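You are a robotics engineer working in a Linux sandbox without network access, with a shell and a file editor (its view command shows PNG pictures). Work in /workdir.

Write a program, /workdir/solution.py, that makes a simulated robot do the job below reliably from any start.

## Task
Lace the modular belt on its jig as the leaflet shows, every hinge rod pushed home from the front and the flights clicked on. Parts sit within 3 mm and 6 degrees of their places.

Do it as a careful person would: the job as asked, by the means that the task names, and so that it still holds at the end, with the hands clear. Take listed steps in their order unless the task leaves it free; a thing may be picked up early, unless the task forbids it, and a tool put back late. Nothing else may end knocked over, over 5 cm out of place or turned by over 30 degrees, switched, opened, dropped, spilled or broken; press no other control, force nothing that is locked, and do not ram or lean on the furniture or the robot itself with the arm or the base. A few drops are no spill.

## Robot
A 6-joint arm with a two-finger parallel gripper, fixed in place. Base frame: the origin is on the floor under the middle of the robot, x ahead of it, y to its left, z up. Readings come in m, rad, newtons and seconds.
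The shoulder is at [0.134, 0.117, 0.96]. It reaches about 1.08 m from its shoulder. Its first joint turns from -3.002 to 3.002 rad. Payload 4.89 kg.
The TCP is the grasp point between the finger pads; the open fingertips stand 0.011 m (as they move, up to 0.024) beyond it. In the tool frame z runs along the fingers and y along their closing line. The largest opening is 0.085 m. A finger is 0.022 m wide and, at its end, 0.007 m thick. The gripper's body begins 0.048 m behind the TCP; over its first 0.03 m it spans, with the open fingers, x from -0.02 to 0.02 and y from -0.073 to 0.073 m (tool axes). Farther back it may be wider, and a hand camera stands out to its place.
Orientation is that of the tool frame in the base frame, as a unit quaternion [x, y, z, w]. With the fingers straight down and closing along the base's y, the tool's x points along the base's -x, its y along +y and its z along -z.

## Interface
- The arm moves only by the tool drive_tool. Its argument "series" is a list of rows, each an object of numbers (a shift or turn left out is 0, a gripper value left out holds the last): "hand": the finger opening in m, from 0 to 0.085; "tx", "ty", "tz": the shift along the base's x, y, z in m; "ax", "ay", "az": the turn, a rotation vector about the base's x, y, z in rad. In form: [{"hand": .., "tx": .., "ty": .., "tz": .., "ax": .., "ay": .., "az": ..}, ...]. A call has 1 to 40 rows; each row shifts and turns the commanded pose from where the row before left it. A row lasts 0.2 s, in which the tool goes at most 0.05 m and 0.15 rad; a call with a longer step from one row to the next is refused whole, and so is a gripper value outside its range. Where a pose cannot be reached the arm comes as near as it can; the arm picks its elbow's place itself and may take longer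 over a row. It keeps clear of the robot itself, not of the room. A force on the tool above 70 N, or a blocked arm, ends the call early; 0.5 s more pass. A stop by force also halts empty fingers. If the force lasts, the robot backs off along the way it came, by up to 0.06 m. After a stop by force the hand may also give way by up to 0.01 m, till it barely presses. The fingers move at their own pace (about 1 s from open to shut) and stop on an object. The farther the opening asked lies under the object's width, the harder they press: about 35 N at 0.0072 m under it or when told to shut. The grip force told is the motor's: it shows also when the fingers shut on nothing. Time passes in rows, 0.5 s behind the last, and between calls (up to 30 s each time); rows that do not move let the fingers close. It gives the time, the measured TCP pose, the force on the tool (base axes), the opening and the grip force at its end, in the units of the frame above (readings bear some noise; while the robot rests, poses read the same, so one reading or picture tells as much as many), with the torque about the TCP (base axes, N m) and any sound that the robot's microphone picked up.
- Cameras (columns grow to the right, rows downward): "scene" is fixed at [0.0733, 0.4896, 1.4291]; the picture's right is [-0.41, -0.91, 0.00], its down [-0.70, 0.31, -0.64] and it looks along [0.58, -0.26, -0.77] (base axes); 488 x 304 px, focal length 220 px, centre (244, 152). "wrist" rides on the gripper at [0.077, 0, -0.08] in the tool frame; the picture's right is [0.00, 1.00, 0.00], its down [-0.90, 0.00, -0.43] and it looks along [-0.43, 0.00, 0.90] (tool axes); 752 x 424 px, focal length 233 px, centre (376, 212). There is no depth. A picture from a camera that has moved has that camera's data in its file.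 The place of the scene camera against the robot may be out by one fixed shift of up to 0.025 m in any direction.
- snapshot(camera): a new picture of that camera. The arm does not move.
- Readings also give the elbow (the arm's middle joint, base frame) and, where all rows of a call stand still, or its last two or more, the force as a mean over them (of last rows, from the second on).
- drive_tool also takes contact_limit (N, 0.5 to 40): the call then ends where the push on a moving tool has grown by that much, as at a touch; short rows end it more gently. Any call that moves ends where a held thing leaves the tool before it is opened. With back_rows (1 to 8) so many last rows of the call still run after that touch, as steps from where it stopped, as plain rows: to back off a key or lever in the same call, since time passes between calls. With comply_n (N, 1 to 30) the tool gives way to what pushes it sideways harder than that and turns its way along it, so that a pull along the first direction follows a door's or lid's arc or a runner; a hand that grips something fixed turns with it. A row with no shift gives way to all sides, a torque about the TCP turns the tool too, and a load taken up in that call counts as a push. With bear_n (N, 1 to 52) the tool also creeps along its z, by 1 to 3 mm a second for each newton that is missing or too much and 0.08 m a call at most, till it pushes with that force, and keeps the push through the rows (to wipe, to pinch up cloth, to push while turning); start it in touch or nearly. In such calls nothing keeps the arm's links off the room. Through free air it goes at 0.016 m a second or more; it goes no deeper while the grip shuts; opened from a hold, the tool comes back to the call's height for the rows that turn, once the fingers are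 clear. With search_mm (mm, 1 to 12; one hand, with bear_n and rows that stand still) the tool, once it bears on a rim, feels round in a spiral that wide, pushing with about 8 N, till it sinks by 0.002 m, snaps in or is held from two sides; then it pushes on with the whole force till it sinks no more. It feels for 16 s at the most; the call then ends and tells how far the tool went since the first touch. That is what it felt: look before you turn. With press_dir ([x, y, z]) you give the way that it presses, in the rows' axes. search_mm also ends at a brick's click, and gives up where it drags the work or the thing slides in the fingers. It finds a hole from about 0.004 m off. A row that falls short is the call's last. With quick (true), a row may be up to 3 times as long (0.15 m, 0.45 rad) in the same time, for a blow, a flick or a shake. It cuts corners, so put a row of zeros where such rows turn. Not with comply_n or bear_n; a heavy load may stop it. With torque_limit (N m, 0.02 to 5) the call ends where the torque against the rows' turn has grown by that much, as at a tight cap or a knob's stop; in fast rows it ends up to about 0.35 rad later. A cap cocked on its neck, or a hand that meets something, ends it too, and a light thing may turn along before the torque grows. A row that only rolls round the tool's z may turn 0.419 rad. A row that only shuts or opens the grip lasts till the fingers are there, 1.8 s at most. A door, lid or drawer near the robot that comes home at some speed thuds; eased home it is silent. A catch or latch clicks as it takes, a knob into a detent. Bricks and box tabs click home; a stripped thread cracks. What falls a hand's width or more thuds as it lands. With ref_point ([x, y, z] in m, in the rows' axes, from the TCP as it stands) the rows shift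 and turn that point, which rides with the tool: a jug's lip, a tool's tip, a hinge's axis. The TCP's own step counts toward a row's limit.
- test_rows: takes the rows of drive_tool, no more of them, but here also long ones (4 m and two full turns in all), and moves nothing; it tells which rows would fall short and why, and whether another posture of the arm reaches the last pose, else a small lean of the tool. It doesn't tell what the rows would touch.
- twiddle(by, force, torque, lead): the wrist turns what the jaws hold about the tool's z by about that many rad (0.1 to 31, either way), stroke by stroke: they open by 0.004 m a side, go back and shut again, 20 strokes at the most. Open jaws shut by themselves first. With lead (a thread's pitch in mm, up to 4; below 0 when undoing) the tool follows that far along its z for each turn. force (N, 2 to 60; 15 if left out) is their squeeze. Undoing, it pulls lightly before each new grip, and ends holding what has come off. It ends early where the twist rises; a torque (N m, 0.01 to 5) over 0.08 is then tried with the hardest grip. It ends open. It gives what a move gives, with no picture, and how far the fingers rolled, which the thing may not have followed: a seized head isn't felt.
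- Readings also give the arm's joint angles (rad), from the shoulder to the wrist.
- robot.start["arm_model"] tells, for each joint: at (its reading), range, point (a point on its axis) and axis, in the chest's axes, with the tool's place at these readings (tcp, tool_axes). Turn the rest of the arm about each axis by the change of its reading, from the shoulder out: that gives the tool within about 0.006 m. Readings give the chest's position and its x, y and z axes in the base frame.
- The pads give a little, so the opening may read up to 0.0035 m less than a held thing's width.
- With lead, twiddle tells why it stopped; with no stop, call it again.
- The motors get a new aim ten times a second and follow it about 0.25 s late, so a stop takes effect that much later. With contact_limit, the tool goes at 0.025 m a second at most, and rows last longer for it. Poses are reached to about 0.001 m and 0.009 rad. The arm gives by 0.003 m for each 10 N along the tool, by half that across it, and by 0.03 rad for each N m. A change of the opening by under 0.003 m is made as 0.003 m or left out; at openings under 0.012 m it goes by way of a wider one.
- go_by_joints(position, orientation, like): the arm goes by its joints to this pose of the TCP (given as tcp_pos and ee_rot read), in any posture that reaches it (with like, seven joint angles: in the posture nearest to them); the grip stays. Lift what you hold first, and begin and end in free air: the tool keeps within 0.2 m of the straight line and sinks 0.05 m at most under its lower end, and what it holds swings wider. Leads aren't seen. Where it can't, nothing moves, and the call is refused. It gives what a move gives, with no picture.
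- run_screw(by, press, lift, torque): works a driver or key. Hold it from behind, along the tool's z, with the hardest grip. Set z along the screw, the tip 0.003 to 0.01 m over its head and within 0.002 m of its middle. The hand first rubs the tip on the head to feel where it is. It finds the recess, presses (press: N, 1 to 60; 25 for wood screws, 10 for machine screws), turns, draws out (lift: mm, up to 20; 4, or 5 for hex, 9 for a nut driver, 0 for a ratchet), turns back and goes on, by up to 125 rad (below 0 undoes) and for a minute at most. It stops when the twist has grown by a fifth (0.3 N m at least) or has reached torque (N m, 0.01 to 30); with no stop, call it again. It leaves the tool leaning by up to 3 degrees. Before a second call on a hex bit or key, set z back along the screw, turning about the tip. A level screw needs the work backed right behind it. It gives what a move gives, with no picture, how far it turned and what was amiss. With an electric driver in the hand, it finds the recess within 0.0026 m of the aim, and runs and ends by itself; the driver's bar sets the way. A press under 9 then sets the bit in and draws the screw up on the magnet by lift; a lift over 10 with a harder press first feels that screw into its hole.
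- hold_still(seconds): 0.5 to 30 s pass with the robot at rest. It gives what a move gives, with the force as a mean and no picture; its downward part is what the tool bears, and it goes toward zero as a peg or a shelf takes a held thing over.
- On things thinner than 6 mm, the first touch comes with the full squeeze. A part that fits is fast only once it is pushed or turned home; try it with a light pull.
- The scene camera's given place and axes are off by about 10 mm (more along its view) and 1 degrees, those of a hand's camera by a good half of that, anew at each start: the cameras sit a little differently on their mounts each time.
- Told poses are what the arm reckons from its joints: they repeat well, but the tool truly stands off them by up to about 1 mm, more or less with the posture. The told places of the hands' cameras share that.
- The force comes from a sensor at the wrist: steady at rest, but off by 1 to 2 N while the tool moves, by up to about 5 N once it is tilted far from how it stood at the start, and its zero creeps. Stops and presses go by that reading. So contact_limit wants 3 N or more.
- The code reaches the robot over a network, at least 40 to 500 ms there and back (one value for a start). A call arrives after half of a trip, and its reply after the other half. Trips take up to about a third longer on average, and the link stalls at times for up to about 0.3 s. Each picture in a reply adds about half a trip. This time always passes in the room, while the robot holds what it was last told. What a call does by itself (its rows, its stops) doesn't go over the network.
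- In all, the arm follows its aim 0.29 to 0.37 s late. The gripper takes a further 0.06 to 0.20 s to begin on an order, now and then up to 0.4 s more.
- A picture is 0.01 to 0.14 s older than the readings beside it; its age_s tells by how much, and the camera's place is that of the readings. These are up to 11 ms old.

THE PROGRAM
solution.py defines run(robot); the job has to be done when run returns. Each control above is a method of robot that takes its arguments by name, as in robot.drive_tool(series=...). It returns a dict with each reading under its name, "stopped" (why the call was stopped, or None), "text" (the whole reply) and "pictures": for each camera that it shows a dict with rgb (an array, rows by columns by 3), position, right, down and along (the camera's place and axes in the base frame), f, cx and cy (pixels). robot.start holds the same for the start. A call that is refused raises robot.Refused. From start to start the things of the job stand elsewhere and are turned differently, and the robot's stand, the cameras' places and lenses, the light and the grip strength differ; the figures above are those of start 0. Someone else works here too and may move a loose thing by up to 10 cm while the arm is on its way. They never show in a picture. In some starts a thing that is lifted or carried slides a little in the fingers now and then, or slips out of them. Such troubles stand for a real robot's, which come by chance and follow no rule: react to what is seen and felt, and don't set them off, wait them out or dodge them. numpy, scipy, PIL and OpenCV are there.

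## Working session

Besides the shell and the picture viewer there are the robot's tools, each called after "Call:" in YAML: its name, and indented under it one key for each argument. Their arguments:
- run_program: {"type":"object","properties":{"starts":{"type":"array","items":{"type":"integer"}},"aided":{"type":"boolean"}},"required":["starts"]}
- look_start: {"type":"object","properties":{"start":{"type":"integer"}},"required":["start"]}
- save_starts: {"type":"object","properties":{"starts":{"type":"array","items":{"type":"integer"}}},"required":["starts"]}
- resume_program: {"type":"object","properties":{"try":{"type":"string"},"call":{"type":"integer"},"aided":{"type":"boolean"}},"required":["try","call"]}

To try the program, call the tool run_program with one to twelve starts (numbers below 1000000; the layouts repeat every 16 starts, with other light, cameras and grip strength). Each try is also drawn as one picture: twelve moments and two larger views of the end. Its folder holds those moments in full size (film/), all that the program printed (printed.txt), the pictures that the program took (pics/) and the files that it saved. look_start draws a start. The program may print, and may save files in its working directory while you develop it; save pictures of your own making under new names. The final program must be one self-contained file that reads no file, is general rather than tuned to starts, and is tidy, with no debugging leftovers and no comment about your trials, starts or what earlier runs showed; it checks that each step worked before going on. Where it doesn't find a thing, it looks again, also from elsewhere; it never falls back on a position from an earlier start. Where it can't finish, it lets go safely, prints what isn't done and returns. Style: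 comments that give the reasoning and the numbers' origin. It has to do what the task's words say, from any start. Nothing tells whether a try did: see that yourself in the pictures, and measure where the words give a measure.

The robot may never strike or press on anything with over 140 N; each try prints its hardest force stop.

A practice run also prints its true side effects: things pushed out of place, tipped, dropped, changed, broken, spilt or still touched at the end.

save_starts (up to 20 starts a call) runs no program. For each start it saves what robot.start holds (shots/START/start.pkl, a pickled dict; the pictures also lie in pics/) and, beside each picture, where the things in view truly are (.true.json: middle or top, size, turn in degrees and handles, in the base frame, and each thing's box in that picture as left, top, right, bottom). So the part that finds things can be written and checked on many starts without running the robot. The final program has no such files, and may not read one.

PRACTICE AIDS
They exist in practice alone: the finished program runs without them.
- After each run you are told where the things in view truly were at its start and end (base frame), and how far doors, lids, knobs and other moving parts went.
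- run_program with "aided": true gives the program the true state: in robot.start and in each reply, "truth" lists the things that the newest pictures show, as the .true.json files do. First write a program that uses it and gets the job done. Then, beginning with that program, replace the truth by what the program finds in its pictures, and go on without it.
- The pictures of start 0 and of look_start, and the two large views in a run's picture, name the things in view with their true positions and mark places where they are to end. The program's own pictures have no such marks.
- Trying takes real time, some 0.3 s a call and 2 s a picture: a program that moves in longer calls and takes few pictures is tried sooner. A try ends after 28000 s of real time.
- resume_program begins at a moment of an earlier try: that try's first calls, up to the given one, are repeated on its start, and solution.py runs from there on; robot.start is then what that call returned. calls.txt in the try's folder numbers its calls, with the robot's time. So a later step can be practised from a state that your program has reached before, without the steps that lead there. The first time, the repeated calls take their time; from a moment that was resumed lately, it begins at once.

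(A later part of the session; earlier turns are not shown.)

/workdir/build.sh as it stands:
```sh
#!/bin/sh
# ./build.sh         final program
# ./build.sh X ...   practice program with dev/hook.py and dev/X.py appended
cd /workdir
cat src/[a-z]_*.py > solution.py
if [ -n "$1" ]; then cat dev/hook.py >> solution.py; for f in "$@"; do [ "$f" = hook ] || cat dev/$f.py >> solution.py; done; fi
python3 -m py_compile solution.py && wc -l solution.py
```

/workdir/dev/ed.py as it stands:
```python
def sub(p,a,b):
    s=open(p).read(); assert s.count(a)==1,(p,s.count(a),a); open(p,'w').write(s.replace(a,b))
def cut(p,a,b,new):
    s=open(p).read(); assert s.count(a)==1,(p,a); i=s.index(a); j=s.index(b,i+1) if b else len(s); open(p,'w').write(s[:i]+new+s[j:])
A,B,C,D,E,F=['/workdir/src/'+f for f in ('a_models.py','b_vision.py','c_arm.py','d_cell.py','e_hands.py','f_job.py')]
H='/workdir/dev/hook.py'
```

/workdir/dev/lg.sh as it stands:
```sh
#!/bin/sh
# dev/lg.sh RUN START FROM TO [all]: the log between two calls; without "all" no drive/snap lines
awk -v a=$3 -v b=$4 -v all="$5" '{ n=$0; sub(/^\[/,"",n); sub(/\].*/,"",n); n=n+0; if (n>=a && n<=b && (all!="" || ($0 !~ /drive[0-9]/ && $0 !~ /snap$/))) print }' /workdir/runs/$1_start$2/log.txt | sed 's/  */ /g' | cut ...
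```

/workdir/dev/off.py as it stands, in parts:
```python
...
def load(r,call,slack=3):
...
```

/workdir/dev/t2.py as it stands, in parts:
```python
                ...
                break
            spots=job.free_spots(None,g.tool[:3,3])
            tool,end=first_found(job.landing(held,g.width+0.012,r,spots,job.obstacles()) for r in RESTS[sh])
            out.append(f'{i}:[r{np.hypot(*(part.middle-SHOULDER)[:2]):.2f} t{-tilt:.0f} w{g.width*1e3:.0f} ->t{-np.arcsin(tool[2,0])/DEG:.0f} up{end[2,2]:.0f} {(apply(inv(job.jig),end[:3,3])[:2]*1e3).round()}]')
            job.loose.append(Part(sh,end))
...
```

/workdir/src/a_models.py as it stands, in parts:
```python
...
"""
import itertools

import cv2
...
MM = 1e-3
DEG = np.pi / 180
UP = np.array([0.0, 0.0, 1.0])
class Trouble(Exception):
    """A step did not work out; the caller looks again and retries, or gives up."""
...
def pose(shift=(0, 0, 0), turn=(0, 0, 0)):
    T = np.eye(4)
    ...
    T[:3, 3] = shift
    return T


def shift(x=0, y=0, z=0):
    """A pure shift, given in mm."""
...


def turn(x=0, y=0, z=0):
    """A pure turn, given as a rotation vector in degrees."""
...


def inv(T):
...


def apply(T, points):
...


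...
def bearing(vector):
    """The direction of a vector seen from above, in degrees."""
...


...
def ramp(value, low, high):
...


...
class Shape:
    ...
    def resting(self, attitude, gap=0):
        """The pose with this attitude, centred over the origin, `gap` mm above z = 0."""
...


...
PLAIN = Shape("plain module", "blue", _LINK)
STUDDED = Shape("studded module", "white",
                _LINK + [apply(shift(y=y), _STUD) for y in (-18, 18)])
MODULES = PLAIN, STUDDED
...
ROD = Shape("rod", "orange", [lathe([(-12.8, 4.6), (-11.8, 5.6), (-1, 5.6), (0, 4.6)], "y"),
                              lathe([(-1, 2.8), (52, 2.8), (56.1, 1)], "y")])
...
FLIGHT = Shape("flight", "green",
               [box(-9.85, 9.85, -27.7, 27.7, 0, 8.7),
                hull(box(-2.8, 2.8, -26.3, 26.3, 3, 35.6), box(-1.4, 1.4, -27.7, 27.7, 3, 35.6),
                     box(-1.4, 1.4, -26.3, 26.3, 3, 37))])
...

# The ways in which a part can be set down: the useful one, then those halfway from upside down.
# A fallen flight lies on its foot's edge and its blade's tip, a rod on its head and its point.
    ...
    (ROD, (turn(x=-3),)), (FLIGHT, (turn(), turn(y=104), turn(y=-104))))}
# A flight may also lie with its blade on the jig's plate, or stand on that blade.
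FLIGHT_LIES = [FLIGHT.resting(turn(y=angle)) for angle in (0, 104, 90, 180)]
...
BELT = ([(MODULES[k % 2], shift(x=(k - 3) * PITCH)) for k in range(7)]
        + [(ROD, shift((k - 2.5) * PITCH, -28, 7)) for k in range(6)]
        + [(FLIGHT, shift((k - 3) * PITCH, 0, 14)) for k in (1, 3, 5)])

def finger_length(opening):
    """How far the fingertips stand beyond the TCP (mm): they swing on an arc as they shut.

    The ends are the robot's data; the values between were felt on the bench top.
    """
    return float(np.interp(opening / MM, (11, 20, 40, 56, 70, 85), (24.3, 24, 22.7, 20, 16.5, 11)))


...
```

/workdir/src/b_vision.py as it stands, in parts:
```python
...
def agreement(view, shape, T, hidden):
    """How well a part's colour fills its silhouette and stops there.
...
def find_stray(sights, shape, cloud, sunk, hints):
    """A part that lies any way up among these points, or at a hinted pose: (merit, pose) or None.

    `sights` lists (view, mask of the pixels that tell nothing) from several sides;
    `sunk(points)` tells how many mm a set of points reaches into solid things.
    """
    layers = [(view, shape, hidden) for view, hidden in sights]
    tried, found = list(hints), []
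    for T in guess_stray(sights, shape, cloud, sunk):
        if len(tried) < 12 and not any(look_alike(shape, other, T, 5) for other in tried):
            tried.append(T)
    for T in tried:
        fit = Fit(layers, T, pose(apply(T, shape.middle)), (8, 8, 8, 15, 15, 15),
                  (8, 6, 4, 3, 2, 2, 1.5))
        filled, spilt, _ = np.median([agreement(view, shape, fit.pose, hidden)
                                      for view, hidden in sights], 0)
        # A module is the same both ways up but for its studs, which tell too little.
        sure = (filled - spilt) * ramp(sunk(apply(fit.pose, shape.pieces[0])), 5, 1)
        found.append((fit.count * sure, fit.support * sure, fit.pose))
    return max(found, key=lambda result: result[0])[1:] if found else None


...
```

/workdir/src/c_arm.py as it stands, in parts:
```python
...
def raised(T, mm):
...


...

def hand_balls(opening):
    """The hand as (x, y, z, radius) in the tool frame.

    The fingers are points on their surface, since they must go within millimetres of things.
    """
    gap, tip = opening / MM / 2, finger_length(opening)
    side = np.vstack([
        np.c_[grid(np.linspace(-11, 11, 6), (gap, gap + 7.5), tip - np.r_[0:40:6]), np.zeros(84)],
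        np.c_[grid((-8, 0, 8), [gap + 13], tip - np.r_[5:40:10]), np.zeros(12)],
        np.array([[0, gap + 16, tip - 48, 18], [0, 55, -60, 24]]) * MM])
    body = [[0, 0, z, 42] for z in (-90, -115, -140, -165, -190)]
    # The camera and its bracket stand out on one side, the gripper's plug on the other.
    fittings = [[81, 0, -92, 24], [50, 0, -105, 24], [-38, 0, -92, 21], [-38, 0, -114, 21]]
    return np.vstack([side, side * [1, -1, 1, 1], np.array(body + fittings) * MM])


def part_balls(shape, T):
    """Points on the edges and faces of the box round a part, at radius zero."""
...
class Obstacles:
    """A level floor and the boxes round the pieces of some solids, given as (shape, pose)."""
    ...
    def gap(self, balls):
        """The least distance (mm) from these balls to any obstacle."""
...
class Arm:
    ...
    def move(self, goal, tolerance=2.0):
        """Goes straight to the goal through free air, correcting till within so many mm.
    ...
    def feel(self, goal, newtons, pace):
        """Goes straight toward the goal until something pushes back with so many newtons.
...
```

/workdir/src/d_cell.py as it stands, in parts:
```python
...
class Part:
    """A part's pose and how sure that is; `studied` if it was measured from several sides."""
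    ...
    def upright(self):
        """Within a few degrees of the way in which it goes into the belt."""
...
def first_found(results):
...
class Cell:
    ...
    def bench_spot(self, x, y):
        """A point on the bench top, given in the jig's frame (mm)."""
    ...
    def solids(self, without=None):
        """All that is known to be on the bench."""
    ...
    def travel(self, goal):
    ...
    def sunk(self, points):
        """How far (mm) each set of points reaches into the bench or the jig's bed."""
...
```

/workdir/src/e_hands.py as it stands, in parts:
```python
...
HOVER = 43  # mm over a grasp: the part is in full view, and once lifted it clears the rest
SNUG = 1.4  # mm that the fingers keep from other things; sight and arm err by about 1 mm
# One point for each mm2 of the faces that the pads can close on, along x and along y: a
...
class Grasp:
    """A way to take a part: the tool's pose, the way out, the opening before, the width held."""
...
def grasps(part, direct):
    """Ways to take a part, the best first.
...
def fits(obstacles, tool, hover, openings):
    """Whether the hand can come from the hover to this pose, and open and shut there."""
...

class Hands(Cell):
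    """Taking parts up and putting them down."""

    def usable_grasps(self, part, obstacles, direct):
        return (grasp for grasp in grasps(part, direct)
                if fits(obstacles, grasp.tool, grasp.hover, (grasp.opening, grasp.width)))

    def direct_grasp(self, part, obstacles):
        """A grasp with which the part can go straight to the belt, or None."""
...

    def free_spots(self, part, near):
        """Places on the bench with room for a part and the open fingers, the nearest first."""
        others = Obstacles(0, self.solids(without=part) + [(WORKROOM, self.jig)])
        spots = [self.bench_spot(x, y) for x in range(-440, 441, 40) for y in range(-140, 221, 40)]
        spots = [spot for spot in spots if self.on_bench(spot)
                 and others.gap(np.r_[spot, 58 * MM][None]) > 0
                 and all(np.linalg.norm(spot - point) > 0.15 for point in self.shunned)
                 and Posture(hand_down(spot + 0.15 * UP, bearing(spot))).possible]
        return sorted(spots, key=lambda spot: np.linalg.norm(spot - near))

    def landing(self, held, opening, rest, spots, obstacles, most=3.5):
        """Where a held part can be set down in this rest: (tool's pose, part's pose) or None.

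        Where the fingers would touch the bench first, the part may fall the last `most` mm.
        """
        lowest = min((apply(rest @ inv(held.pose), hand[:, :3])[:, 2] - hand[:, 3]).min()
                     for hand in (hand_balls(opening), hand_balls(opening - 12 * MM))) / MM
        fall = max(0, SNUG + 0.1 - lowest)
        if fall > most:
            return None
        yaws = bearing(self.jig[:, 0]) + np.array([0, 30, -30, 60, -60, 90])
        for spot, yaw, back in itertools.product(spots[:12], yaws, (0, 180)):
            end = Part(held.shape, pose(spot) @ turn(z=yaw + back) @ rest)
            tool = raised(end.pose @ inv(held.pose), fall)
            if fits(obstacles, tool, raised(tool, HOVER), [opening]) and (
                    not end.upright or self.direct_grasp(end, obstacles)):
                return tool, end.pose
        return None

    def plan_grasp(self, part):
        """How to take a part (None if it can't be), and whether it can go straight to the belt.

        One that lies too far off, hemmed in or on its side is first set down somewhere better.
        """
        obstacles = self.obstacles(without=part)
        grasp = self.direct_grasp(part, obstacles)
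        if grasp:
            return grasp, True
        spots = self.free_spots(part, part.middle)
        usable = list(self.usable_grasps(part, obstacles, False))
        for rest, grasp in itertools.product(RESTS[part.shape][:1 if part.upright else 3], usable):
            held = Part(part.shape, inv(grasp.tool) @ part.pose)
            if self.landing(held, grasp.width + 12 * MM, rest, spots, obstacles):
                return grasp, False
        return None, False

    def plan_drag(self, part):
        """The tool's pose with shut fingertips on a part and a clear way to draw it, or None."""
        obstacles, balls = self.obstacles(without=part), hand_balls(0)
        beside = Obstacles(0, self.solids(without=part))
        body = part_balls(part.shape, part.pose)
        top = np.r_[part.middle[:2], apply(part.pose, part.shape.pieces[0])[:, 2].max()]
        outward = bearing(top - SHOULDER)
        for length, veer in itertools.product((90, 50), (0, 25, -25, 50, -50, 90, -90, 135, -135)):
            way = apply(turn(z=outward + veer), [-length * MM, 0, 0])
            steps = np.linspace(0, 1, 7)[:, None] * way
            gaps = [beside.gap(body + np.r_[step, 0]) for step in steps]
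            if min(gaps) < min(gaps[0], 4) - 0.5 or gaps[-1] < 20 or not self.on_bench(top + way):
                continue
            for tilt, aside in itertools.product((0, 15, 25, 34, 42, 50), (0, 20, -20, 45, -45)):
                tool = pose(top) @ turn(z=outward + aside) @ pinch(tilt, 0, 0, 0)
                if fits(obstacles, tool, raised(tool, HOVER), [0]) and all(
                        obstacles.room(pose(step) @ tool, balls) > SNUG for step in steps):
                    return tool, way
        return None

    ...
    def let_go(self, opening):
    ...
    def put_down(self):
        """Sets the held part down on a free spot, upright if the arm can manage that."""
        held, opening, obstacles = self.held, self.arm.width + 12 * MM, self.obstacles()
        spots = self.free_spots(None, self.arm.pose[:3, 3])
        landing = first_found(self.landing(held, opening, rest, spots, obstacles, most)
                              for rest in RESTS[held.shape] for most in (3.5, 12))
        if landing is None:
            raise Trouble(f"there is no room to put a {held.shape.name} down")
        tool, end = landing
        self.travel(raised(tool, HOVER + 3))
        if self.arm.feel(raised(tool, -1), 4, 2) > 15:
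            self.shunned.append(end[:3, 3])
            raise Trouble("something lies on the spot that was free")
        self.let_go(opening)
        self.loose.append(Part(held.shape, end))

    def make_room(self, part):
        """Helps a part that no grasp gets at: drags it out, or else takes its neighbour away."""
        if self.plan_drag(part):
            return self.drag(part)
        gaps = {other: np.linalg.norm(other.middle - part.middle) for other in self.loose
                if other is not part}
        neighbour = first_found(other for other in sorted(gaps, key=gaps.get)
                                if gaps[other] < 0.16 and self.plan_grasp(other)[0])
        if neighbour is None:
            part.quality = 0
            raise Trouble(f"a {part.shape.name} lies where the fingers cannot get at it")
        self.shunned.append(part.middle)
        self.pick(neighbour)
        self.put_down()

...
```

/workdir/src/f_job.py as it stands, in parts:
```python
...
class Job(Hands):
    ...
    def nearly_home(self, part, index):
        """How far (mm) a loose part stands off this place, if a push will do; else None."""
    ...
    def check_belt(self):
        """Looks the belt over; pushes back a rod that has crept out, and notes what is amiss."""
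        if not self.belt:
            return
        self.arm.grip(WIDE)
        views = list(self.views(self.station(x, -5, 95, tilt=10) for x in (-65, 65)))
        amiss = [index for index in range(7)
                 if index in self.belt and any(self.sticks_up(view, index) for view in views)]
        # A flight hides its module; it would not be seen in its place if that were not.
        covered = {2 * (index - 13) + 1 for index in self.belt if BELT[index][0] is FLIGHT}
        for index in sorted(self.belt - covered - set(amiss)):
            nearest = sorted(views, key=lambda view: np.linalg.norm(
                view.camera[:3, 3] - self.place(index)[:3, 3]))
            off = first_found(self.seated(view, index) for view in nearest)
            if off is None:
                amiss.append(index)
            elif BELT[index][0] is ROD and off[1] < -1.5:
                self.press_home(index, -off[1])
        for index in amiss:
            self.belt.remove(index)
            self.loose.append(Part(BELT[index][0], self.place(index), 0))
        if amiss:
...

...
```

```bash
cd /workdir; python3 - <<'E'
import sys; sys.path.insert(0,'dev')
from ed import *
sub(A,'import itertools\n','import functools\nimport itertools\n')
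cut(A,'# The ways in which a part can be set down','# A flight may also lie','''# The ways in which a part can be set down, the useful one first. The hand cannot turn a part
# through much more than 105 degrees over the bench, so an overturned module is let go leaning
# on its knuckles, from where it topples upright. The last ways only take it somewhere roomier.
# A fallen flight lies on its foot's edge and its blade's tip, a rod on its head and its point.
_LINK_WAYS = turn(), turn(y=75), turn(y=-75), turn(y=180), turn(x=90), turn(x=-90)
RESTS = {shape: [shape.resting(attitude) for attitude in attitudes] for shape, attitudes in (
    (PLAIN, _LINK_WAYS), (STUDDED, _LINK_WAYS), (ROD, [turn(x=-3)]),
    (FLIGHT, (turn(), turn(y=104), turn(y=-104))))}
''')
sub(A,'''def finger_length(opening):''','''def comes_to_lie(shape, rest):
    """Where a part ends that is let go in this rest; a leaning module rolls on by 18 mm."""
    leaning = shape in MODULES and 0.1 < rest[2, 2] < 0.9
    return shift(x=-18 * np.sign(rest[0, 2])) if leaning else rest


def finger_length(opening):''')
sub(C,'def hand_balls(opening):','@functools.cache\ndef hand_balls(opening):')
sub(E,'''class Hands(Cell):''','''def release(part, grasp, rest):
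    """The tool's pose that sets a part down in this rest, and how far (mm) it has to fall.

    It falls where the hand would touch the bench first.
    """
    tool = rest @ inv(part.pose) @ grasp.tool
    lowest = min((apply(tool, hand[:, :3])[:, 2] - hand[:, 3]).min()
                 for hand in (hand_balls(grasp.width), hand_balls(grasp.width + PLAY))) / MM
    fall = max(0, SNUG + 0.1 - lowest)
    return raised(tool, fall), fall


class Hands(Cell):''')
sub(E,'''SNUG = 1.4 ''','''PLAY = 12 * MM  # by which the fingers open to set a part free
SNUG = 1.4 ''')
cut(E,'    def landing(self','    def plan_drag','''    def can_go_on(self, part, obstacles):
        """Whether a part that lies so can go to the belt, or else be righted in one move."""
        if part.upright:
            return self.direct_grasp(part, obstacles) is not None
        rests = [rest for rest in RESTS[part.shape] if comes_to_lie(part.shape, rest)[2, 2] > 0.99]
        return any(min(release(part, grasp, rest)[1] for rest in rests) < 3.5
                   and fits(obstacles, grasp.tool, grasp.hover, (grasp.opening, grasp.width))
                   for grasp in grasps(part, False))

    def plan_landing(self, part, choices, most, picky=True):
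        """Where to set a part down, taken with one of these grasps and falling `most` mm at most.

        Gives (grasp, the tool's pose, the part as it will lie), or None.
        """
        obstacles = self.obstacles(without=part)
        useful = functools.cache(lambda end: not picky or self.can_go_on(end, obstacles))
        yaws = bearing(self.jig[:, 0]) + np.array([0, 30, -30, 60, -60, 90])
        frames = [pose(spot) @ turn(z=yaw + back) for spot, yaw, back
                  in itertools.product(self.free_spots(part)[:12], yaws, (0, 180))]
        for rest in RESTS[part.shape][:1 if part.upright else None]:
            ends = [Part(part.shape, frame @ comes_to_lie(part.shape, rest)) for frame in frames]
            for grasp in choices:
                tool, fall = release(part, grasp, rest)
                for frame, end in zip(frames, ends) if fall < most else ():
                    if fits(obstacles, frame @ tool, raised(frame @ tool, HOVER),
                            [grasp.width + PLAY]) and useful(end):
                        return grasp, frame @ tool, end
        return None

    def plan_grasp(self, part):
        """How to take a part (None if it can't be), and whether it can go straight to the belt.

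        One that lies too far off, hemmed in or on its side is first set down somewhere better.
        """
        obstacles = self.obstacles(without=part)
        grasp = self.direct_grasp(part, obstacles)
        if grasp:
            return grasp, True
        landing = self.plan_landing(part, list(self.usable_grasps(part, obstacles, False)), 3.5)
        return landing and landing[0], False

''')
sub(E,'''    def free_spots(self, part, near):''','''    def free_spots(self, part):''')
sub(E,'''np.linalg.norm(spot - near))''','''np.linalg.norm(spot - part.middle))''')
cut(E,'''        held, opening, obstacles = self.held''','''    def make_room''','''        part = Part(self.held.shape, self.arm.pose @ self.held.pose)
        hold = Grasp(self.arm.pose, UP, 0, self.arm.width / MM, 0)
        landing = first_found(self.plan_landing(part, [hold], 12, picky) for picky in (True, False))
        if landing is None:
            raise Trouble(f"there is no room to put a {part.shape.name} down")
        _, tool, end = landing
        self.travel(raised(tool, HOVER + 3))
        if self.arm.feel(raised(tool, -1), 4, 2) > 15:
            self.shunned.append(end.middle)
            raise Trouble("something lies on the spot that was free")
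        self.let_go(hold.width + PLAY)
        self.loose.append(end)

''')
sub(F,'self.arm.width + 12 * MM','self.arm.width + PLAY')
sub(F,'''        # A flight hides its module; it would not be seen in its place if that were not.
        covered = {2 * (index - 13) + 1 for index in self.belt if BELT[index][0] is FLIGHT}
''','''        # A flight hides its module; it would not sit in its own place if that did not.
        covered = {2 * (index - 13) + 1 for index in (13, 14, 15) if index in self.belt
                   or any(self.nearly_home(part, index) is not None for part in self.loose)}
''')
cut(B,'''        filled, spilt, _ = np.median(''','''        found.append((fit.count''','''        filled, spilt, visible = np.median([agreement(view, shape, fit.pose, hidden)
                                            for view, hidden in sights], 0)
        sure = ((filled - spilt) * ramp(visible, 0.3, 0.6)
                * ramp(sunk(apply(fit.pose, shape.pieces[0])), 5, 1))
''')
s=open('dev/t2.py').read()
s=s.replace("""            spots=job.free_spots(None,g.tool[:3,3])
            tool,end=first_found(job.landing(held,g.width+0.012,r,spots,job.obstacles()) for r in RESTS[sh])
""","""            _,tool,end=job.plan_landing(part,[g],12); end=end.pose
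""")
open('dev/t2.py','w').write(s)
E
python3 dev/t2.py
cat > dev/t9.py <<'E'
# offline: parts dropped any way up near the jig: how many moves to the belt?
import sys,time; sys.path.insert(0,'/workdir/dev')
from off import *
rng=np.random.default_rng(int(sys.argv[1]))
for run,call in (('021_start46',176),('021_start37',357),('021_start47',229),('021_start34',30)):
  for k in range(int(sys.argv[2])):
    job,v=load('/workdir/runs/'+run,call) if os.path.exists(f'/workdir/runs/{run}/s{call:03d}.pkl') else load('/workdir/runs/'+run,int(sorted(glob.glob(f'/workdir/runs/{run}/s0*.pkl'))[-1][-7:-4]))
    sh,att=[(PLAIN,turn(y=180)),(STUDDED,turn(y=164.5)),(STUDDED,turn(y=180)),(PLAIN,turn(x=90)),(FLIGHT,turn(y=104)),(FLIGHT,turn(y=180)),(FLIGHT,turn(x=90)),(ROD,turn(x=-3))][k%8]
    while True:
        xy=rng.uniform([-350,-120],[300,200])
        part=Part(sh,pose(job.bench_spot(*xy))@turn(z=rng.uniform(0,360))@sh.resting(att),studied=True)
        if Obstacles(0,job.solids()).gap(part_balls(sh,part.pose))>2: break
    job.loose.append(part); out=[]; t0=time.time()
    for step in range(6):
        g,d=job.plan_grasp(part)
        if g is None:
            plan=job.plan_drag(part)
            if plan: out.append('drag'); part.pose=pose(plan[1])@part.pose; continue
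            out.append('FAIL'); break
        if d: out.append('direct'); break
        _,tool,end=job.plan_landing(part,[g],12)
        out.append(f'[t{-np.arcsin(g.tool[2,0])/DEG:.0f} w{g.width*1e3:.0f}->t{-np.arcsin(tool[2,0])/DEG:.0f} up{end.pose[2,2]:.1f}]')
        job.loose.remove(part); part=end; job.loose.append(part)
    print(run[-2:],sh.name[:6],k%8,xy.round(),f'{time.time()-t0:.0f}s',*out,flush=True)
E
python3 dev/t9.py 0 8
```

```text
0 5.7s 2:o72z28 6:[r0.92 t13 w56 ->t13 up1 [-320.  180.]] 15:[r0.78 t0 w56 ->t0 up-0 [142. 140.]] 15:[r0.79 t40 w56 ->t-64 up1 [160. 140.]]
1 0.3s 
2 0.6s 4:FAIL r=1.025 6:[r1.01 t25 w56 ->t25 up1 [-360.   60.]]
4 1.0s 5:[r0.52 t0 w54 ->t0 up1 [-240.  -60.]] 6:FAIL r=0.939
5 1.3s 15:[r0.92 t13 w56 ->t13 up1 [320. 140.]]
6 5.1s 15:[r0.81 t0 w56 ->t0 up-0 [182. 180.]] 15:[r0.81 t40 w56 ->t-64 up1 [200. 180.]]
7 6.4s 5:[r0.77 t0 w54 ->t0 up1 [-240.  -60.]] 6:[r0.94 t13 w56 ->t13 up1 [-400.  -20.]] 15:[r0.79 t0 w56 ->t0 up-0 [222.  60.]] 15:[r0.79 t40 w56 ->t-64 up1 [240.  60.]]
8 0.9s 5:FAIL r=1.013 6:[r0.94 t13 w56 ->t13 up1 [-280.  100.]]
9 3.3s 1:o72z28 15:[r0.69 t40 w56 ->t-64 up1 [280. 180.]]
10 1.5s 5:[r0.95 t13 w56 ->t13 up1 [-320.  100.]] 6:[r0.92 t13 w56 ->t13 up1 [-440.  -20.]] 15:[r0.76 t-13 w56 ->t-13 up1 [120. 140.]]
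12 0.9s 5:[r0.93 t13 w56 ->t13 up1 [-240.  180.]]
13 0.7s 0:o72z28 6:FAIL r=0.946
14 0.6s 
15 5.7s 15:[r0.71 t-13 w56 ->t-13 up-0 [ 22. 140.]] 15:[r0.77 t40 w56 ->t-64 up1 [ 40. 140.]]
46 plain  0 [-339.  140.] 4s [t34 w56->t-71 up1.0] direct
46 studde 1 [ 44. 113.] 5s [t25 w56->t-64 up1.0] direct
46 studde 2 [-236.  156.] 7s [t34 w56->t-71 up1.0] direct
46 plain  3 [-269.   95.] 8s [t-70 w54->t20 up1.0] direct
46 flight 4 [288.  99.] 1s FAIL
46 flight 5 [-34. 165.] 106s drag drag drag drag drag drag
46 flight 6 [-117.   63.] 28s drag drag drag drag drag drag
46 rod 7 [-295.  146.] 0s direct
37 plain  0 [-194.  160.] 2s [t34 w56->t-71 up1.0] direct
37 studde 1 [-220.  181.] 9s [t0 w56->t-15 up-1.0] [t34 w56->t-71 up1.0] direct
37 studde 2 [-281.   81.] 7s [t34 w56->t-71 up1.0] direct
37 plain  3 [-64. 185.] 13s [t0 w54->t0 up0.0] [t-70 w54->t20 up1.0] direct
37 flight 4 [256. -83.] 4s drag [t40 w56->t-64 up1.0] direct
37 flight 5 [253. 190.] 92s drag drag drag drag drag drag
37 flight 6 [-253.  191.] 22s drag drag drag drag drag drag
37 rod 7 [171. 176.] 1s [t13 w11->t13 up1.0] direct
47 plain  0 [-324.  114.] 3s [t40 w56->t-65 up1.0] direct
47 studde 1 [-332.  110.] 7s [t25 w56->t-64 up1.0] direct
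47 studde 2 [-307.  149.] 7s [t40 w56->t-65 up1.0] direct
47 plain  3 [227. -48.] 4s [t-70 w54->t20 up1.0] direct
47 flight 4 [176.  59.] 6s [t13 w56->t13 up-0.2] [t40 w56->t-64 up1.0] direct
47 flight 5 [273.  -2.] 106s drag drag drag drag drag drag
47 flight 6 [ 36. 151.] 8s [t-64 w20->t26 up1.0] direct
47 rod 7 [-86. 171.] 1s [t0 w11->t0 up1.0] direct
34 plain  0 [-344.   -3.] 2s FAIL
34 studde 1 [-311.    2.] 6s FAIL
34 studde 2 [-32. 192.] 19s drag drag drag drag drag drag
34 plain  3 [223.  43.] 2s FAIL
34 flight 4 [273. 176.] 1s FAIL
34 flight 5 [209. -41.] 4s FAIL
34 flight 6 [-93. 171.] 20s drag drag drag drag drag drag
34 rod 7 [-10. -92.] 0s direct
```

```bash
cd /workdir; cat > /tmp/p2.py <<'E'
import sys,time; sys.path.insert(0,'/workdir/dev')
from off import *
from collections import Counter
job,v=load('/workdir/runs/021_start46',176)
for att,xy in ((turn(y=180),(-34,165)),(turn(x=90),(-117,83)),(turn(y=104),(288,99))):
    part=Part(FLIGHT,pose(job.bench_spot(*xy))@turn(z=20)@FLIGHT.resting(att),studied=True)
    ob=job.obstacles()
    gs=grasps(part,False); us=list(job.usable_grasps(part,ob,False)); print(len(gs),'usable',len(us))
    d=lambda g:(int(round(g.width*1e3)),round(-np.arcsin(g.tool[2,0])/DEG))
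    print(sorted(Counter(d(g) for g in gs).items()))
    print(sorted(Counter(d(g) for g in us).items()))
    for r in RESTS[FLIGHT]:
        print(' rest',round(r[2,2],2),sorted(Counter(d(g) for g in gs if release(part,g,r)[1]<3.5).items()),min(release(part,g,r)[1] for g in gs))
E
python3 /tmp/p2.py
```

```text
2304 usable 1680
[((20, -70), 96), ((20, -64), 96), ((20, -50), 96), ((20, -42), 96), ((20, -34), 96), ((20, -25), 96), ((20, -13), 96), ((20, 0), 96), ((20, 13), 96), ((20, 25), 96), ((20, 34), 96), ((20, 40), 96), ((56, -70), 96), ((56, -64), 96), ((56, -50), 96), ((56, -42), 96), ((56, -34), 96), ((56, -25), 96), ((56, -13), 96), ((56, 0), 96), ((56, 13), 96), ((56, 25), 96), ((56, 34), 96), ((56, 40), 96)]
[((20, -70), 24), ((20, -64), 48), ((20, -50), 96), ((20, -42), 96), ((20, -34), 96), ((20, -25), 96), ((20, -13), 96), ((20, 0), 96), ((20, 13), 96), ((20, 25), 96), ((20, 34), 96), ((20, 40), 96), ((56, -50), 48), ((56, -42), 48), ((56, -34), 48), ((56, -25), 96), ((56, -13), 96), ((56, 0), 96), ((56, 13), 96), ((56, 25), 48), ((56, 34), 48), ((56, 40), 24)]
 rest 1.0 [] 115.45797716477837
 rest -0.24 [] 3.866311541600694
 rest -0.24 [] 3.8663115416005276
864 usable 731
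[((20, -70), 84), ((20, -64), 84), ((20, -50), 72), ((20, -42), 72), ((20, -34), 72), ((20, -25), 72), ((20, -13), 60), ((20, 0), 72), ((20, 13), 60), ((20, 25), 72), ((20, 34), 72), ((20, 40), 72)]
[((20, -70), 24), ((20, -64), 48), ((20, -50), 66), ((20, -42), 71), ((20, -34), 72), ((20, -25), 72), ((20, -13), 60), ((20, 0), 72), ((20, 13), 60), ((20, 25), 72), ((20, 34), 62), ((20, 40), 52)]
 rest 1.0 [((20, -70), 12), ((20, -64), 12)] 1.646722053520367
 rest -0.24 [] 52.892936987497976
 rest -0.24 [] 52.89293698749808
360 usable 5
[((56, -70), 34), ((56, -64), 32), ((56, -50), 24), ((56, -42), 24), ((56, -34), 24), ((56, -25), 28), ((56, -13), 36), ((56, 0), 46), ((56, 13), 36), ((56, 25), 28), ((56, 34), 24), ((56, 40), 24)]
[((56, -42), 1), ((56, -34), 1), ((56, -25), 1), ((56, -13), 2)]
 rest 1.0 [((56, -70), 2), ((56, 40), 2)] 1.440682263450769
 rest -0.24 [((56, -70), 6), ((56, -64), 32), ((56, -50), 24), ((56, -42), 24), ((56, -34), 24), ((56, -25), 28), ((56, -13), 36), ((56, 0), 46), ((56, 13), 36), ((56, 25), 28), ((56, 34), 24), ((56, 40), 24)] 0
 rest -0.24 [] 88.42628314740833
```

```bash
cd /workdir; python3 - <<'E'
import sys; sys.path.insert(0,'dev')
from ed import *
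sub(E,'''        landing = self.plan_landing(part, list(self.usable_grasps(part, obstacles, False)), 3.5)
''','''        usable = list(self.usable_grasps(part, obstacles, False))
        landing = first_found(self.plan_landing(part, usable, most) for most in (3.5, 8))
''')
sub(A,"(FLIGHT, (turn(), turn(y=104), turn(y=-104))))}","(FLIGHT, (turn(), turn(y=104), turn(y=-104), turn(x=90), turn(x=-90))))}")
E
sed -i "s/('021_start34',30)/('021_start34',173)/" dev/t9.py; (python3 dev/t9.py 1 8 > /tmp/o1.txt &  python3 dev/t9.py 2 8 > /tmp/o2.txt; wait); cat /tmp/o1.txt /tmp/o2.txt
```

```text
46 plain  0 [-17. 184.] 2s [t34 w56->t-71 up1.0] direct
46 studde 1 [-332.  121.] 6s [t25 w56->t-64 up1.0] direct
46 studde 2 [-136.  132.] 8s [t34 w56->t-71 up1.0] direct
46 plain  3 [-218.  -36.] 7s [t-70 w54->t20 up1.0] direct
46 flight 4 [-15. -83.] 2s [t40 w56->t-64 up1.0] direct
46 flight 5 [-324.   49.] 25s [t25 w20->t-65 up0.0] [t-64 w20->t26 up1.0] direct
46 flight 6 [-309.   85.] 14s [t0 w20->t0 up0.0] [t-64 w20->t26 up1.0] direct
46 rod 7 [-254.  142.] 0s direct
37 plain  0 [-226.  -94.] 4s [t34 w56->t-71 up1.0] direct
37 studde 1 [-172. -118.] 4s [t25 w56->t-64 up1.0] direct
37 studde 2 [118. 147.] 7s [t34 w56->t-71 up1.0] direct
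37 plain  3 [-210.   85.] 16s [t0 w54->t0 up0.0] [t-70 w54->t20 up1.0] direct
37 flight 4 [276. -72.] 4s [t0 w56->t0 up-0.2] [t40 w56->t-64 up1.0] direct
37 flight 5 [232.  15.] 23s [t25 w20->t-65 up0.0] [t-64 w20->t26 up1.0] direct
37 flight 6 [-334.   96.] 7s [t0 w20->t0 up0.0] [t-64 w20->t26 up1.0] direct
37 rod 7 [-190.  126.] 0s direct
47 plain  0 [-243.    0.] 3s [t40 w56->t-65 up1.0] direct
47 studde 1 [-346.  -36.] 7s [t25 w56->t-64 up1.0] direct
47 studde 2 [-281.   83.] 8s [t40 w56->t-65 up1.0] direct
47 plain  3 [214.  82.] 12s [t0 w54->t0 up0.0] [t-70 w54->t20 up1.0] direct
47 flight 4 [297. -42.] 3s [t40 w56->t-64 up1.0] direct
47 flight 5 [-302.  -38.] 26s [t25 w20->t-65 up0.0] [t-64 w20->t26 up1.0] direct
47 flight 6 [104. -79.] 6s [t-64 w20->t26 up1.0] direct
47 rod 7 [-76.  93.] 0s direct
34 plain  0 [ 31. 149.] 2s [t34 w56->t-71 up1.0] direct
34 studde 1 [-279.  -55.] 6s [t25 w56->t-64 up1.0] direct
34 studde 2 [-21. 131.] 5s [t34 w56->t-71 up1.0] direct
34 plain  3 [277.   9.] 12s [t0 w54->t0 up0.0] [t-70 w54->t20 up1.0] direct
34 flight 4 [-228.    6.] 5s [t0 w56->t0 up-0.2] [t40 w56->t-64 up1.0] direct
34 flight 5 [ 56. 102.] 19s [t25 w20->t-65 up0.0] [t-64 w20->t26 up1.0] direct
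34 flight 6 [-219.  196.] 1s [t40 w20->t-50 up1.0] direct
34 rod 7 [-116.   85.] 0s [t0 w11->t0 up1.0] direct
46 plain  0 [-290.   72.] 3s [t34 w56->t-71 up1.0] direct
46 studde 1 [-228. -102.] 7s [t25 w56->t-64 up1.0] direct
46 studde 2 [-69.  94.] 7s [t34 w56->t-71 up1.0] direct
46 plain  3 [ 62. 190.] 4s [t34 w54->t-56 up1.0] direct
46 flight 4 [-18. 165.] 3s [t40 w56->t-64 up1.0] direct
46 flight 5 [-143.  176.] 24s [t25 w20->t-65 up0.0] [t-64 w20->t26 up1.0] direct
46 flight 6 [101. -86.] 7s [t-64 w20->t26 up1.0] direct
46 rod 7 [-219.  163.] 0s direct
37 plain  0 [202.  86.] 3s [t34 w56->t-71 up1.0] direct
37 studde 1 [-65. 166.] 2s [t25 w56->t-64 up1.0] direct
37 studde 2 [189.  39.] 11s [t0 w54->t0 up-1.0] [t34 w56->t-71 up1.0] direct
37 plain  3 [-285. -108.] 7s [t-70 w54->t20 up1.0] direct
37 flight 4 [-53. 167.] 3s [t40 w56->t-64 up1.0] direct
37 flight 5 [-100.  192.] 21s [t25 w20->t-65 up0.0] [t-64 w20->t26 up1.0] direct
37 flight 6 [-238.  -62.] 7s [t-64 w20->t26 up1.0] direct
37 rod 7 [-277. -114.] 0s direct
47 plain  0 [-285.   24.] 4s [t40 w56->t-65 up1.0] direct
47 studde 1 [-21. 189.] 12s [t0 w56->t-16 up-1.0] [t34 w56->t-71 up1.0] direct
47 studde 2 [-158.  177.] 6s [t34 w56->t-71 up1.0] direct
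47 plain  3 [-342.  -25.] 17s [t0 w54->t0 up0.0] [t-70 w54->t20 up1.0] direct
47 flight 4 [288.  23.] 3s [t40 w56->t-64 up1.0] direct
47 flight 5 [-318.    5.] 25s [t25 w20->t-65 up0.0] [t-64 w20->t26 up1.0] direct
47 flight 6 [ -10. -118.] 7s [t-64 w20->t26 up1.0] direct
47 rod 7 [-214.   21.] 0s drag direct
34 plain  0 [ 16. 127.] 6s [t0 w56->t0 up-1.0] [t34 w56->t-71 up1.0] direct
34 studde 1 [-230.   26.] 2s [t25 w56->t-64 up1.0] direct
34 studde 2 [-316.  193.] 1s [t34 w56->t-71 up1.0] direct
34 plain  3 [-294.  -38.] 16s [t0 w54->t0 up0.0] [t-70 w54->t20 up1.0] direct
34 flight 4 [-86. 192.] 1s [t40 w56->t-64 up1.0] direct
34 flight 5 [ 14. 108.] 21s [t25 w20->t-65 up0.0] [t-64 w20->t26 up1.0] direct
34 flight 6 [-348.  170.] 10s drag [t0 w20->t0 up0.0] [t-64 w20->t26 up1.0] direct
34 rod 7 [-217.  -37.] 0s direct
```

```bash
cd /workdir; python3 - <<'E'
import sys; sys.path.insert(0,'dev')
from ed import *
sub(E,'for most in (3.5, 8))','for most in (HOP, 2 * HOP))')
sub(E,'for rest in rests) < 3.5','for rest in rests) < HOP')
sub(E,'self.plan_landing(part, [hold], 12, picky) for picky in (True, False))','self.plan_landing(part, [hold], 3 * HOP, picky)\n                              for picky in (True, False))')
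sub(E,'''SNUG = 1.4 ''','''HOP = 4     # mm that a part may fall when it is set down; too little to make it bounce over
SNUG = 1.4 ''')
E
echo /workdir/runs/021_start46/s176.pkl > dev/resume.txt; ./build.sh x7
```

```text
2004 solution.py
```

Call:
resume_program:
  try: "021_start46"
  call: 176
  aided: true

```text
start 46: the program ran to its end; ended at 814 s after 186 calls; force stops 0; side effects: none; picture: runs/022_start46/film.png
truly, at the start (base frame, m): plain belt module middle [0.271, 0.685, 0.747], turned -152.0 degrees; studded belt module middle [0.207, 0.749, 0.75], turned -84.0 degrees; plain belt module middle [0.492, 0.555, 0.747], turned 125.0 degrees; studded belt module middle [0.32, 0.427, 0.75], turned -147.0 degrees; plain belt module middle [0.173, 0.562, 0.747], turned 1.0 degrees; studded belt module middle [0.391, 0.619, 0.75], turned -27.0 degrees; plain belt module middle [0.304, 0.795, 0.747], turned 78.0 degrees; hinge rod middle [0.489, 0.225, 0.759], turned -21.0 degrees; hinge rod middle [0.521, 0.213, 0.759], turned -21.0 degrees; hinge rod middle [0.553, 0.2, 0.759], turned -21.0 degrees; hinge rod middle [0.584, 0.188, 0.759], turned -21.0 degrees; hinge rod middle [0.616, 0.175, 0.759], turned -21.0 degrees; hinge rod middle [0.648, 0.163, 0.759], turned -21.0 degrees; belt flight middle [0.621, 0.395, 0.758], turned -68.0 degrees; belt flight middle [0.687, 0.367, 0.758], turned -16.0 degrees; belt flight middle [0.638, 0.294, 0.758], turned -43.0 degrees
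truly, at the end (base frame, m): plain belt module middle [0.41, 0.467, 0.771], turned -44.0 degrees; studded belt module middle [0.495, 0.382, 0.774], turned -44.0 degrees; plain belt module middle [0.354, 0.524, 0.771], turned -44.0 degrees; studded belt module middle [0.382, 0.495, 0.774], turned -45.0 degrees; plain belt module middle [0.524, 0.354, 0.771], turned -45.0 degrees; studded belt module middle [0.439, 0.438, 0.774], turned -44.0 degrees; plain belt module middle [0.467, 0.41, 0.771], turned -45.0 degrees; hinge rod middle [0.363, 0.504, 0.77], turned -44.0 degrees; hinge rod middle [0.391, 0.476, 0.77], turned -44.0 degrees; hinge rod middle [0.42, 0.448, 0.77], turned -44.0 degrees; hinge rod middle [0.448, 0.42, 0.77], turned -44.0 degrees; hinge rod middle [0.476, 0.391, 0.77], turned -44.0 degrees; hinge rod middle [0.505, 0.363, 0.77], turned -44.0 degrees; belt flight middle [0.382, 0.495, 0.797], turned 135.0 degrees; belt flight middle [0.495, 0.382, 0.797], turned -45.0 degrees; belt flight middle [0.439, 0.438, 0.797], turned -45.0 degrees
cpu 12 pics 42 belt 16
```

```bash
cd /workdir; dev/lg.sh 022 46 0 50 all | grep -v 'flight q\|rod q' | cut -c1-150 | tail -45; echo /workdir/runs/021_start47/s229.pkl > dev/resume.txt
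```

```text
[18] drive5 t=443.7 p=[-88.5 -92.8 43.1] F=[ 0.6 -0.7 -0.1] w=56.1/36.2 
[18] > put_down
[19] drive28 t=450.2 p=[-258.6 -100.3 49.3] F=[-1.5 1.9 -3. ] w=56.1/36.6 
[20] drive24 {'contact_limit': 4} t=456.0 p=[-258.6 -100.1 2.2] F=[-1.7 1.4 0.6] w=56.1/36.5 
[20] > let_go 0.0681
[21] drive3 t=457.6 p=[-258.4 -100.1 1.1] F=[-1.5 2.3 -2.7] w=68.5/0.1 
[22] drive5 t=459.4 p=[-258.3 -100.2 44.2] F=[-1.1 2.3 -2.9] w=68.5/0.0 
[22] > pick plain module q=1.00 at [-258. -100. -17.] yaw -224.9 tilt 0
[23] drive16 t=463.4 p=[-259.1 -100.4 41.2] F=[-0.1 -0.1 -0.4] w=68.5/0.0 
[24] drive3 t=464.8 p=[-259.1 -100.4 41.2] F=[-0.3 -0.1 -0.7] w=72.5/0.0 
[24] > inspect plain module q=1.00 at [-258. -100. -17.] yaw -224.9 tilt 0
[25] snap
[25] plain module q=0.91 at [-256.1 -100. -16.3] yaw -224.8 tilt 1 err [ 0.52 -0.51 1.65] yaw 0.2 tilt 0
[26] drive3 t=466.4 p=[-255.9 -99.4 41.2] F=[-0.1 0. -0.3] w=72.5/0.0 
[27] drive11 {'contact_limit': 5} t=469.4 p=[-256.7 -100.4 -1.2] F=[ 0.1 -0.1 -0.4] w=72.5/0.0 
[28] drive3 t=471.4 p=[-256.8 -100.5 -1.1] F=[-0.1 0.4 -0.6] w=56.1/36.2 
[29] drive5 t=473.1 p=[-256.5 -99.9 41.5] F=[ 0.1 -0.6 -1.5] w=56.1/36.8 
[29] > lay_module 6
[30] drive40 t=482.1 p=[ 73.5 -12.4 69.1] F=[-0.1 -0.2 -1.3] w=56.1/35.9 
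[31] drive10 t=484.8 p=[118.2 0. 54.2] F=[ 0.1 -0.4 -0.9] w=56.1/36.1 
[32] snap
[32] held: steady 232/0.73 [-0.25 0.35 0.07 -0.08 -0.02 -0.17] slid 234/0.74 [-0.42 0.36 0.3 -0.29 -0.37 -0.18] err [-0.4 0.67 1.58] yaw 0.1 tilt 1
[33] drive3 t=486.5 p=[120. -1.2 39.3] F=[-0.1 -0.1 -0.6] w=56.1/35.9 
[34] drive3 t=487.9 p=[120.4 -0.3 39.3] F=[ 0.1 -0. -1.1] w=56.1/36.1 
[35] drive21 {'contact_limit': 6} t=492.6 p=[119.8 -0.1 23.8] F=[-0.4 -0.3 -0.1] w=56.1/36.4 stopped in row 20 
[35] > let_go 0.068
[36] drive3 t=494.4 p=[119.8 -0.1 23.8] F=[ 0.2 -0.4 0. ] w=68.5/0.1 
[37] drive5 t=496.2 p=[120.4 0.4 66.2] F=[ 0.2 -0.1 -1.2] w=68.5/0.0 
[38] drive3 t=497.6 p=[119.8 -0.5 67.1] F=[ 0.3 -0. -0.9] w=68.5/0.1 
[39] snap
[39] > check_belt
[40] drive3 t=499.5 p=[119.9 -0.4 67.1] F=[ 0. 0.1 -0.9] w=85.3/0.0 
[41] drive27 t=505.8 p=[-65.2 -4.4 94.8] F=[ 0.8 -0.6 -0.4] w=85.3/0.1 
[42] snap
[43] drive6 t=508.0 p=[64.9 -5.5 94.8] F=[-0. -0.6 -1.1] w=85.3/0.0 
[44] snap
[44] seated 3 [ 0.11 -1.16 1.13]
[44] > fit_part 7
[45] drive13 t=511.8 p=[ 199.5 -146.6 55. ] F=[ 0.1 -0.2 -0.3] w=85.3/0.0 
[46] drive3 t=514.0 p=[ 199.5 -146.8 55.2] F=[ 0.4 -0.1 0.1] w=22.5/0.1 
[47] snap
[48] drive11 {'contact_limit': 5} t=517.2 p=[ 200.3 -145.6 12.6] F=[ 0.6 0.1 -0.3] w=22.5/0.0 
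[49] drive3 t=519.2 p=[ 200.3 -145.6 12.5] F=[ 0.4 0.3 -0.3] w=10.7/28.8 
[50] drive5 t=521.0 p=[ 199.9 -146.3 55.2] F=[ 0.3 0.3 -0.7] w=10.7/28.8 
[50] > push_rod 7
```

Call:
resume_program:
  try: "021_start47"
  call: 229
  aided: true

```text
start 47: the program ran to its end; ended at 1152 s after 251 calls; force stops 0; side effects: none; picture: runs/023_start47/film.png
truly, at the start (base frame, m): plain belt module middle [0.324, 0.823, 0.747], turned -147.0 degrees; studded belt module middle [0.225, 0.68, 0.75], turned -68.0 degrees; plain belt module middle [0.308, 0.446, 0.747], turned -19.0 degrees; studded belt module middle [0.151, 0.792, 0.75], turned 162.0 degrees; plain belt module middle [0.497, 0.646, 0.747], turned -135.0 degrees; studded belt module middle [0.133, 0.642, 0.75], turned -116.0 degrees; plain belt module middle [0.249, 0.554, 0.747], turned 137.0 degrees; hinge rod middle [0.505, 0.274, 0.759], turned -48.0 degrees; hinge rod middle [0.527, 0.248, 0.759], turned -48.0 degrees; hinge rod middle [0.55, 0.223, 0.759], turned -48.0 degrees; hinge rod middle [0.573, 0.198, 0.759], turned -48.0 degrees; hinge rod middle [0.595, 0.172, 0.759], turned -48.0 degrees; hinge rod middle [0.618, 0.147, 0.759], turned -48.0 degrees; belt flight middle [0.595, 0.465, 0.747], turned -93.0 degrees; belt flight middle [0.751, 0.44, 0.758], turned -46.0 degrees; belt flight middle [0.849, 0.341, 0.758], turned -20.0 degrees
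truly, at the end (base frame, m): plain belt module middle [0.559, 0.389, 0.771], turned -45.0 degrees; studded belt module middle [0.417, 0.53, 0.774], turned -44.0 degrees; plain belt module middle [0.389, 0.558, 0.771], turned -44.0 degrees; studded belt module middle [0.531, 0.417, 0.774], turned -44.0 degrees; plain belt module middle [0.445, 0.502, 0.771], turned -44.0 degrees; studded belt module middle [0.474, 0.474, 0.774], turned -45.0 degrees; plain belt module middle [0.502, 0.445, 0.771], turned -44.0 degrees; hinge rod middle [0.398, 0.539, 0.77], turned -43.0 degrees; hinge rod middle [0.427, 0.511, 0.77], turned -43.0 degrees; hinge rod middle [0.455, 0.483, 0.77], turned -43.0 degrees; hinge rod middle [0.483, 0.454, 0.77], turned -44.0 degrees; hinge rod middle [0.512, 0.426, 0.77], turned -43.0 degrees; hinge rod middle [0.541, 0.398, 0.77], turned -44.0 degrees; belt flight middle [0.531, 0.417, 0.797], turned 135.0 degrees; belt flight middle [0.417, 0.53, 0.797], turned -45.0 degrees; belt flight middle [0.474, 0.474, 0.797], turned -45.0 degrees
cpu 61 pics 52 belt 16
```

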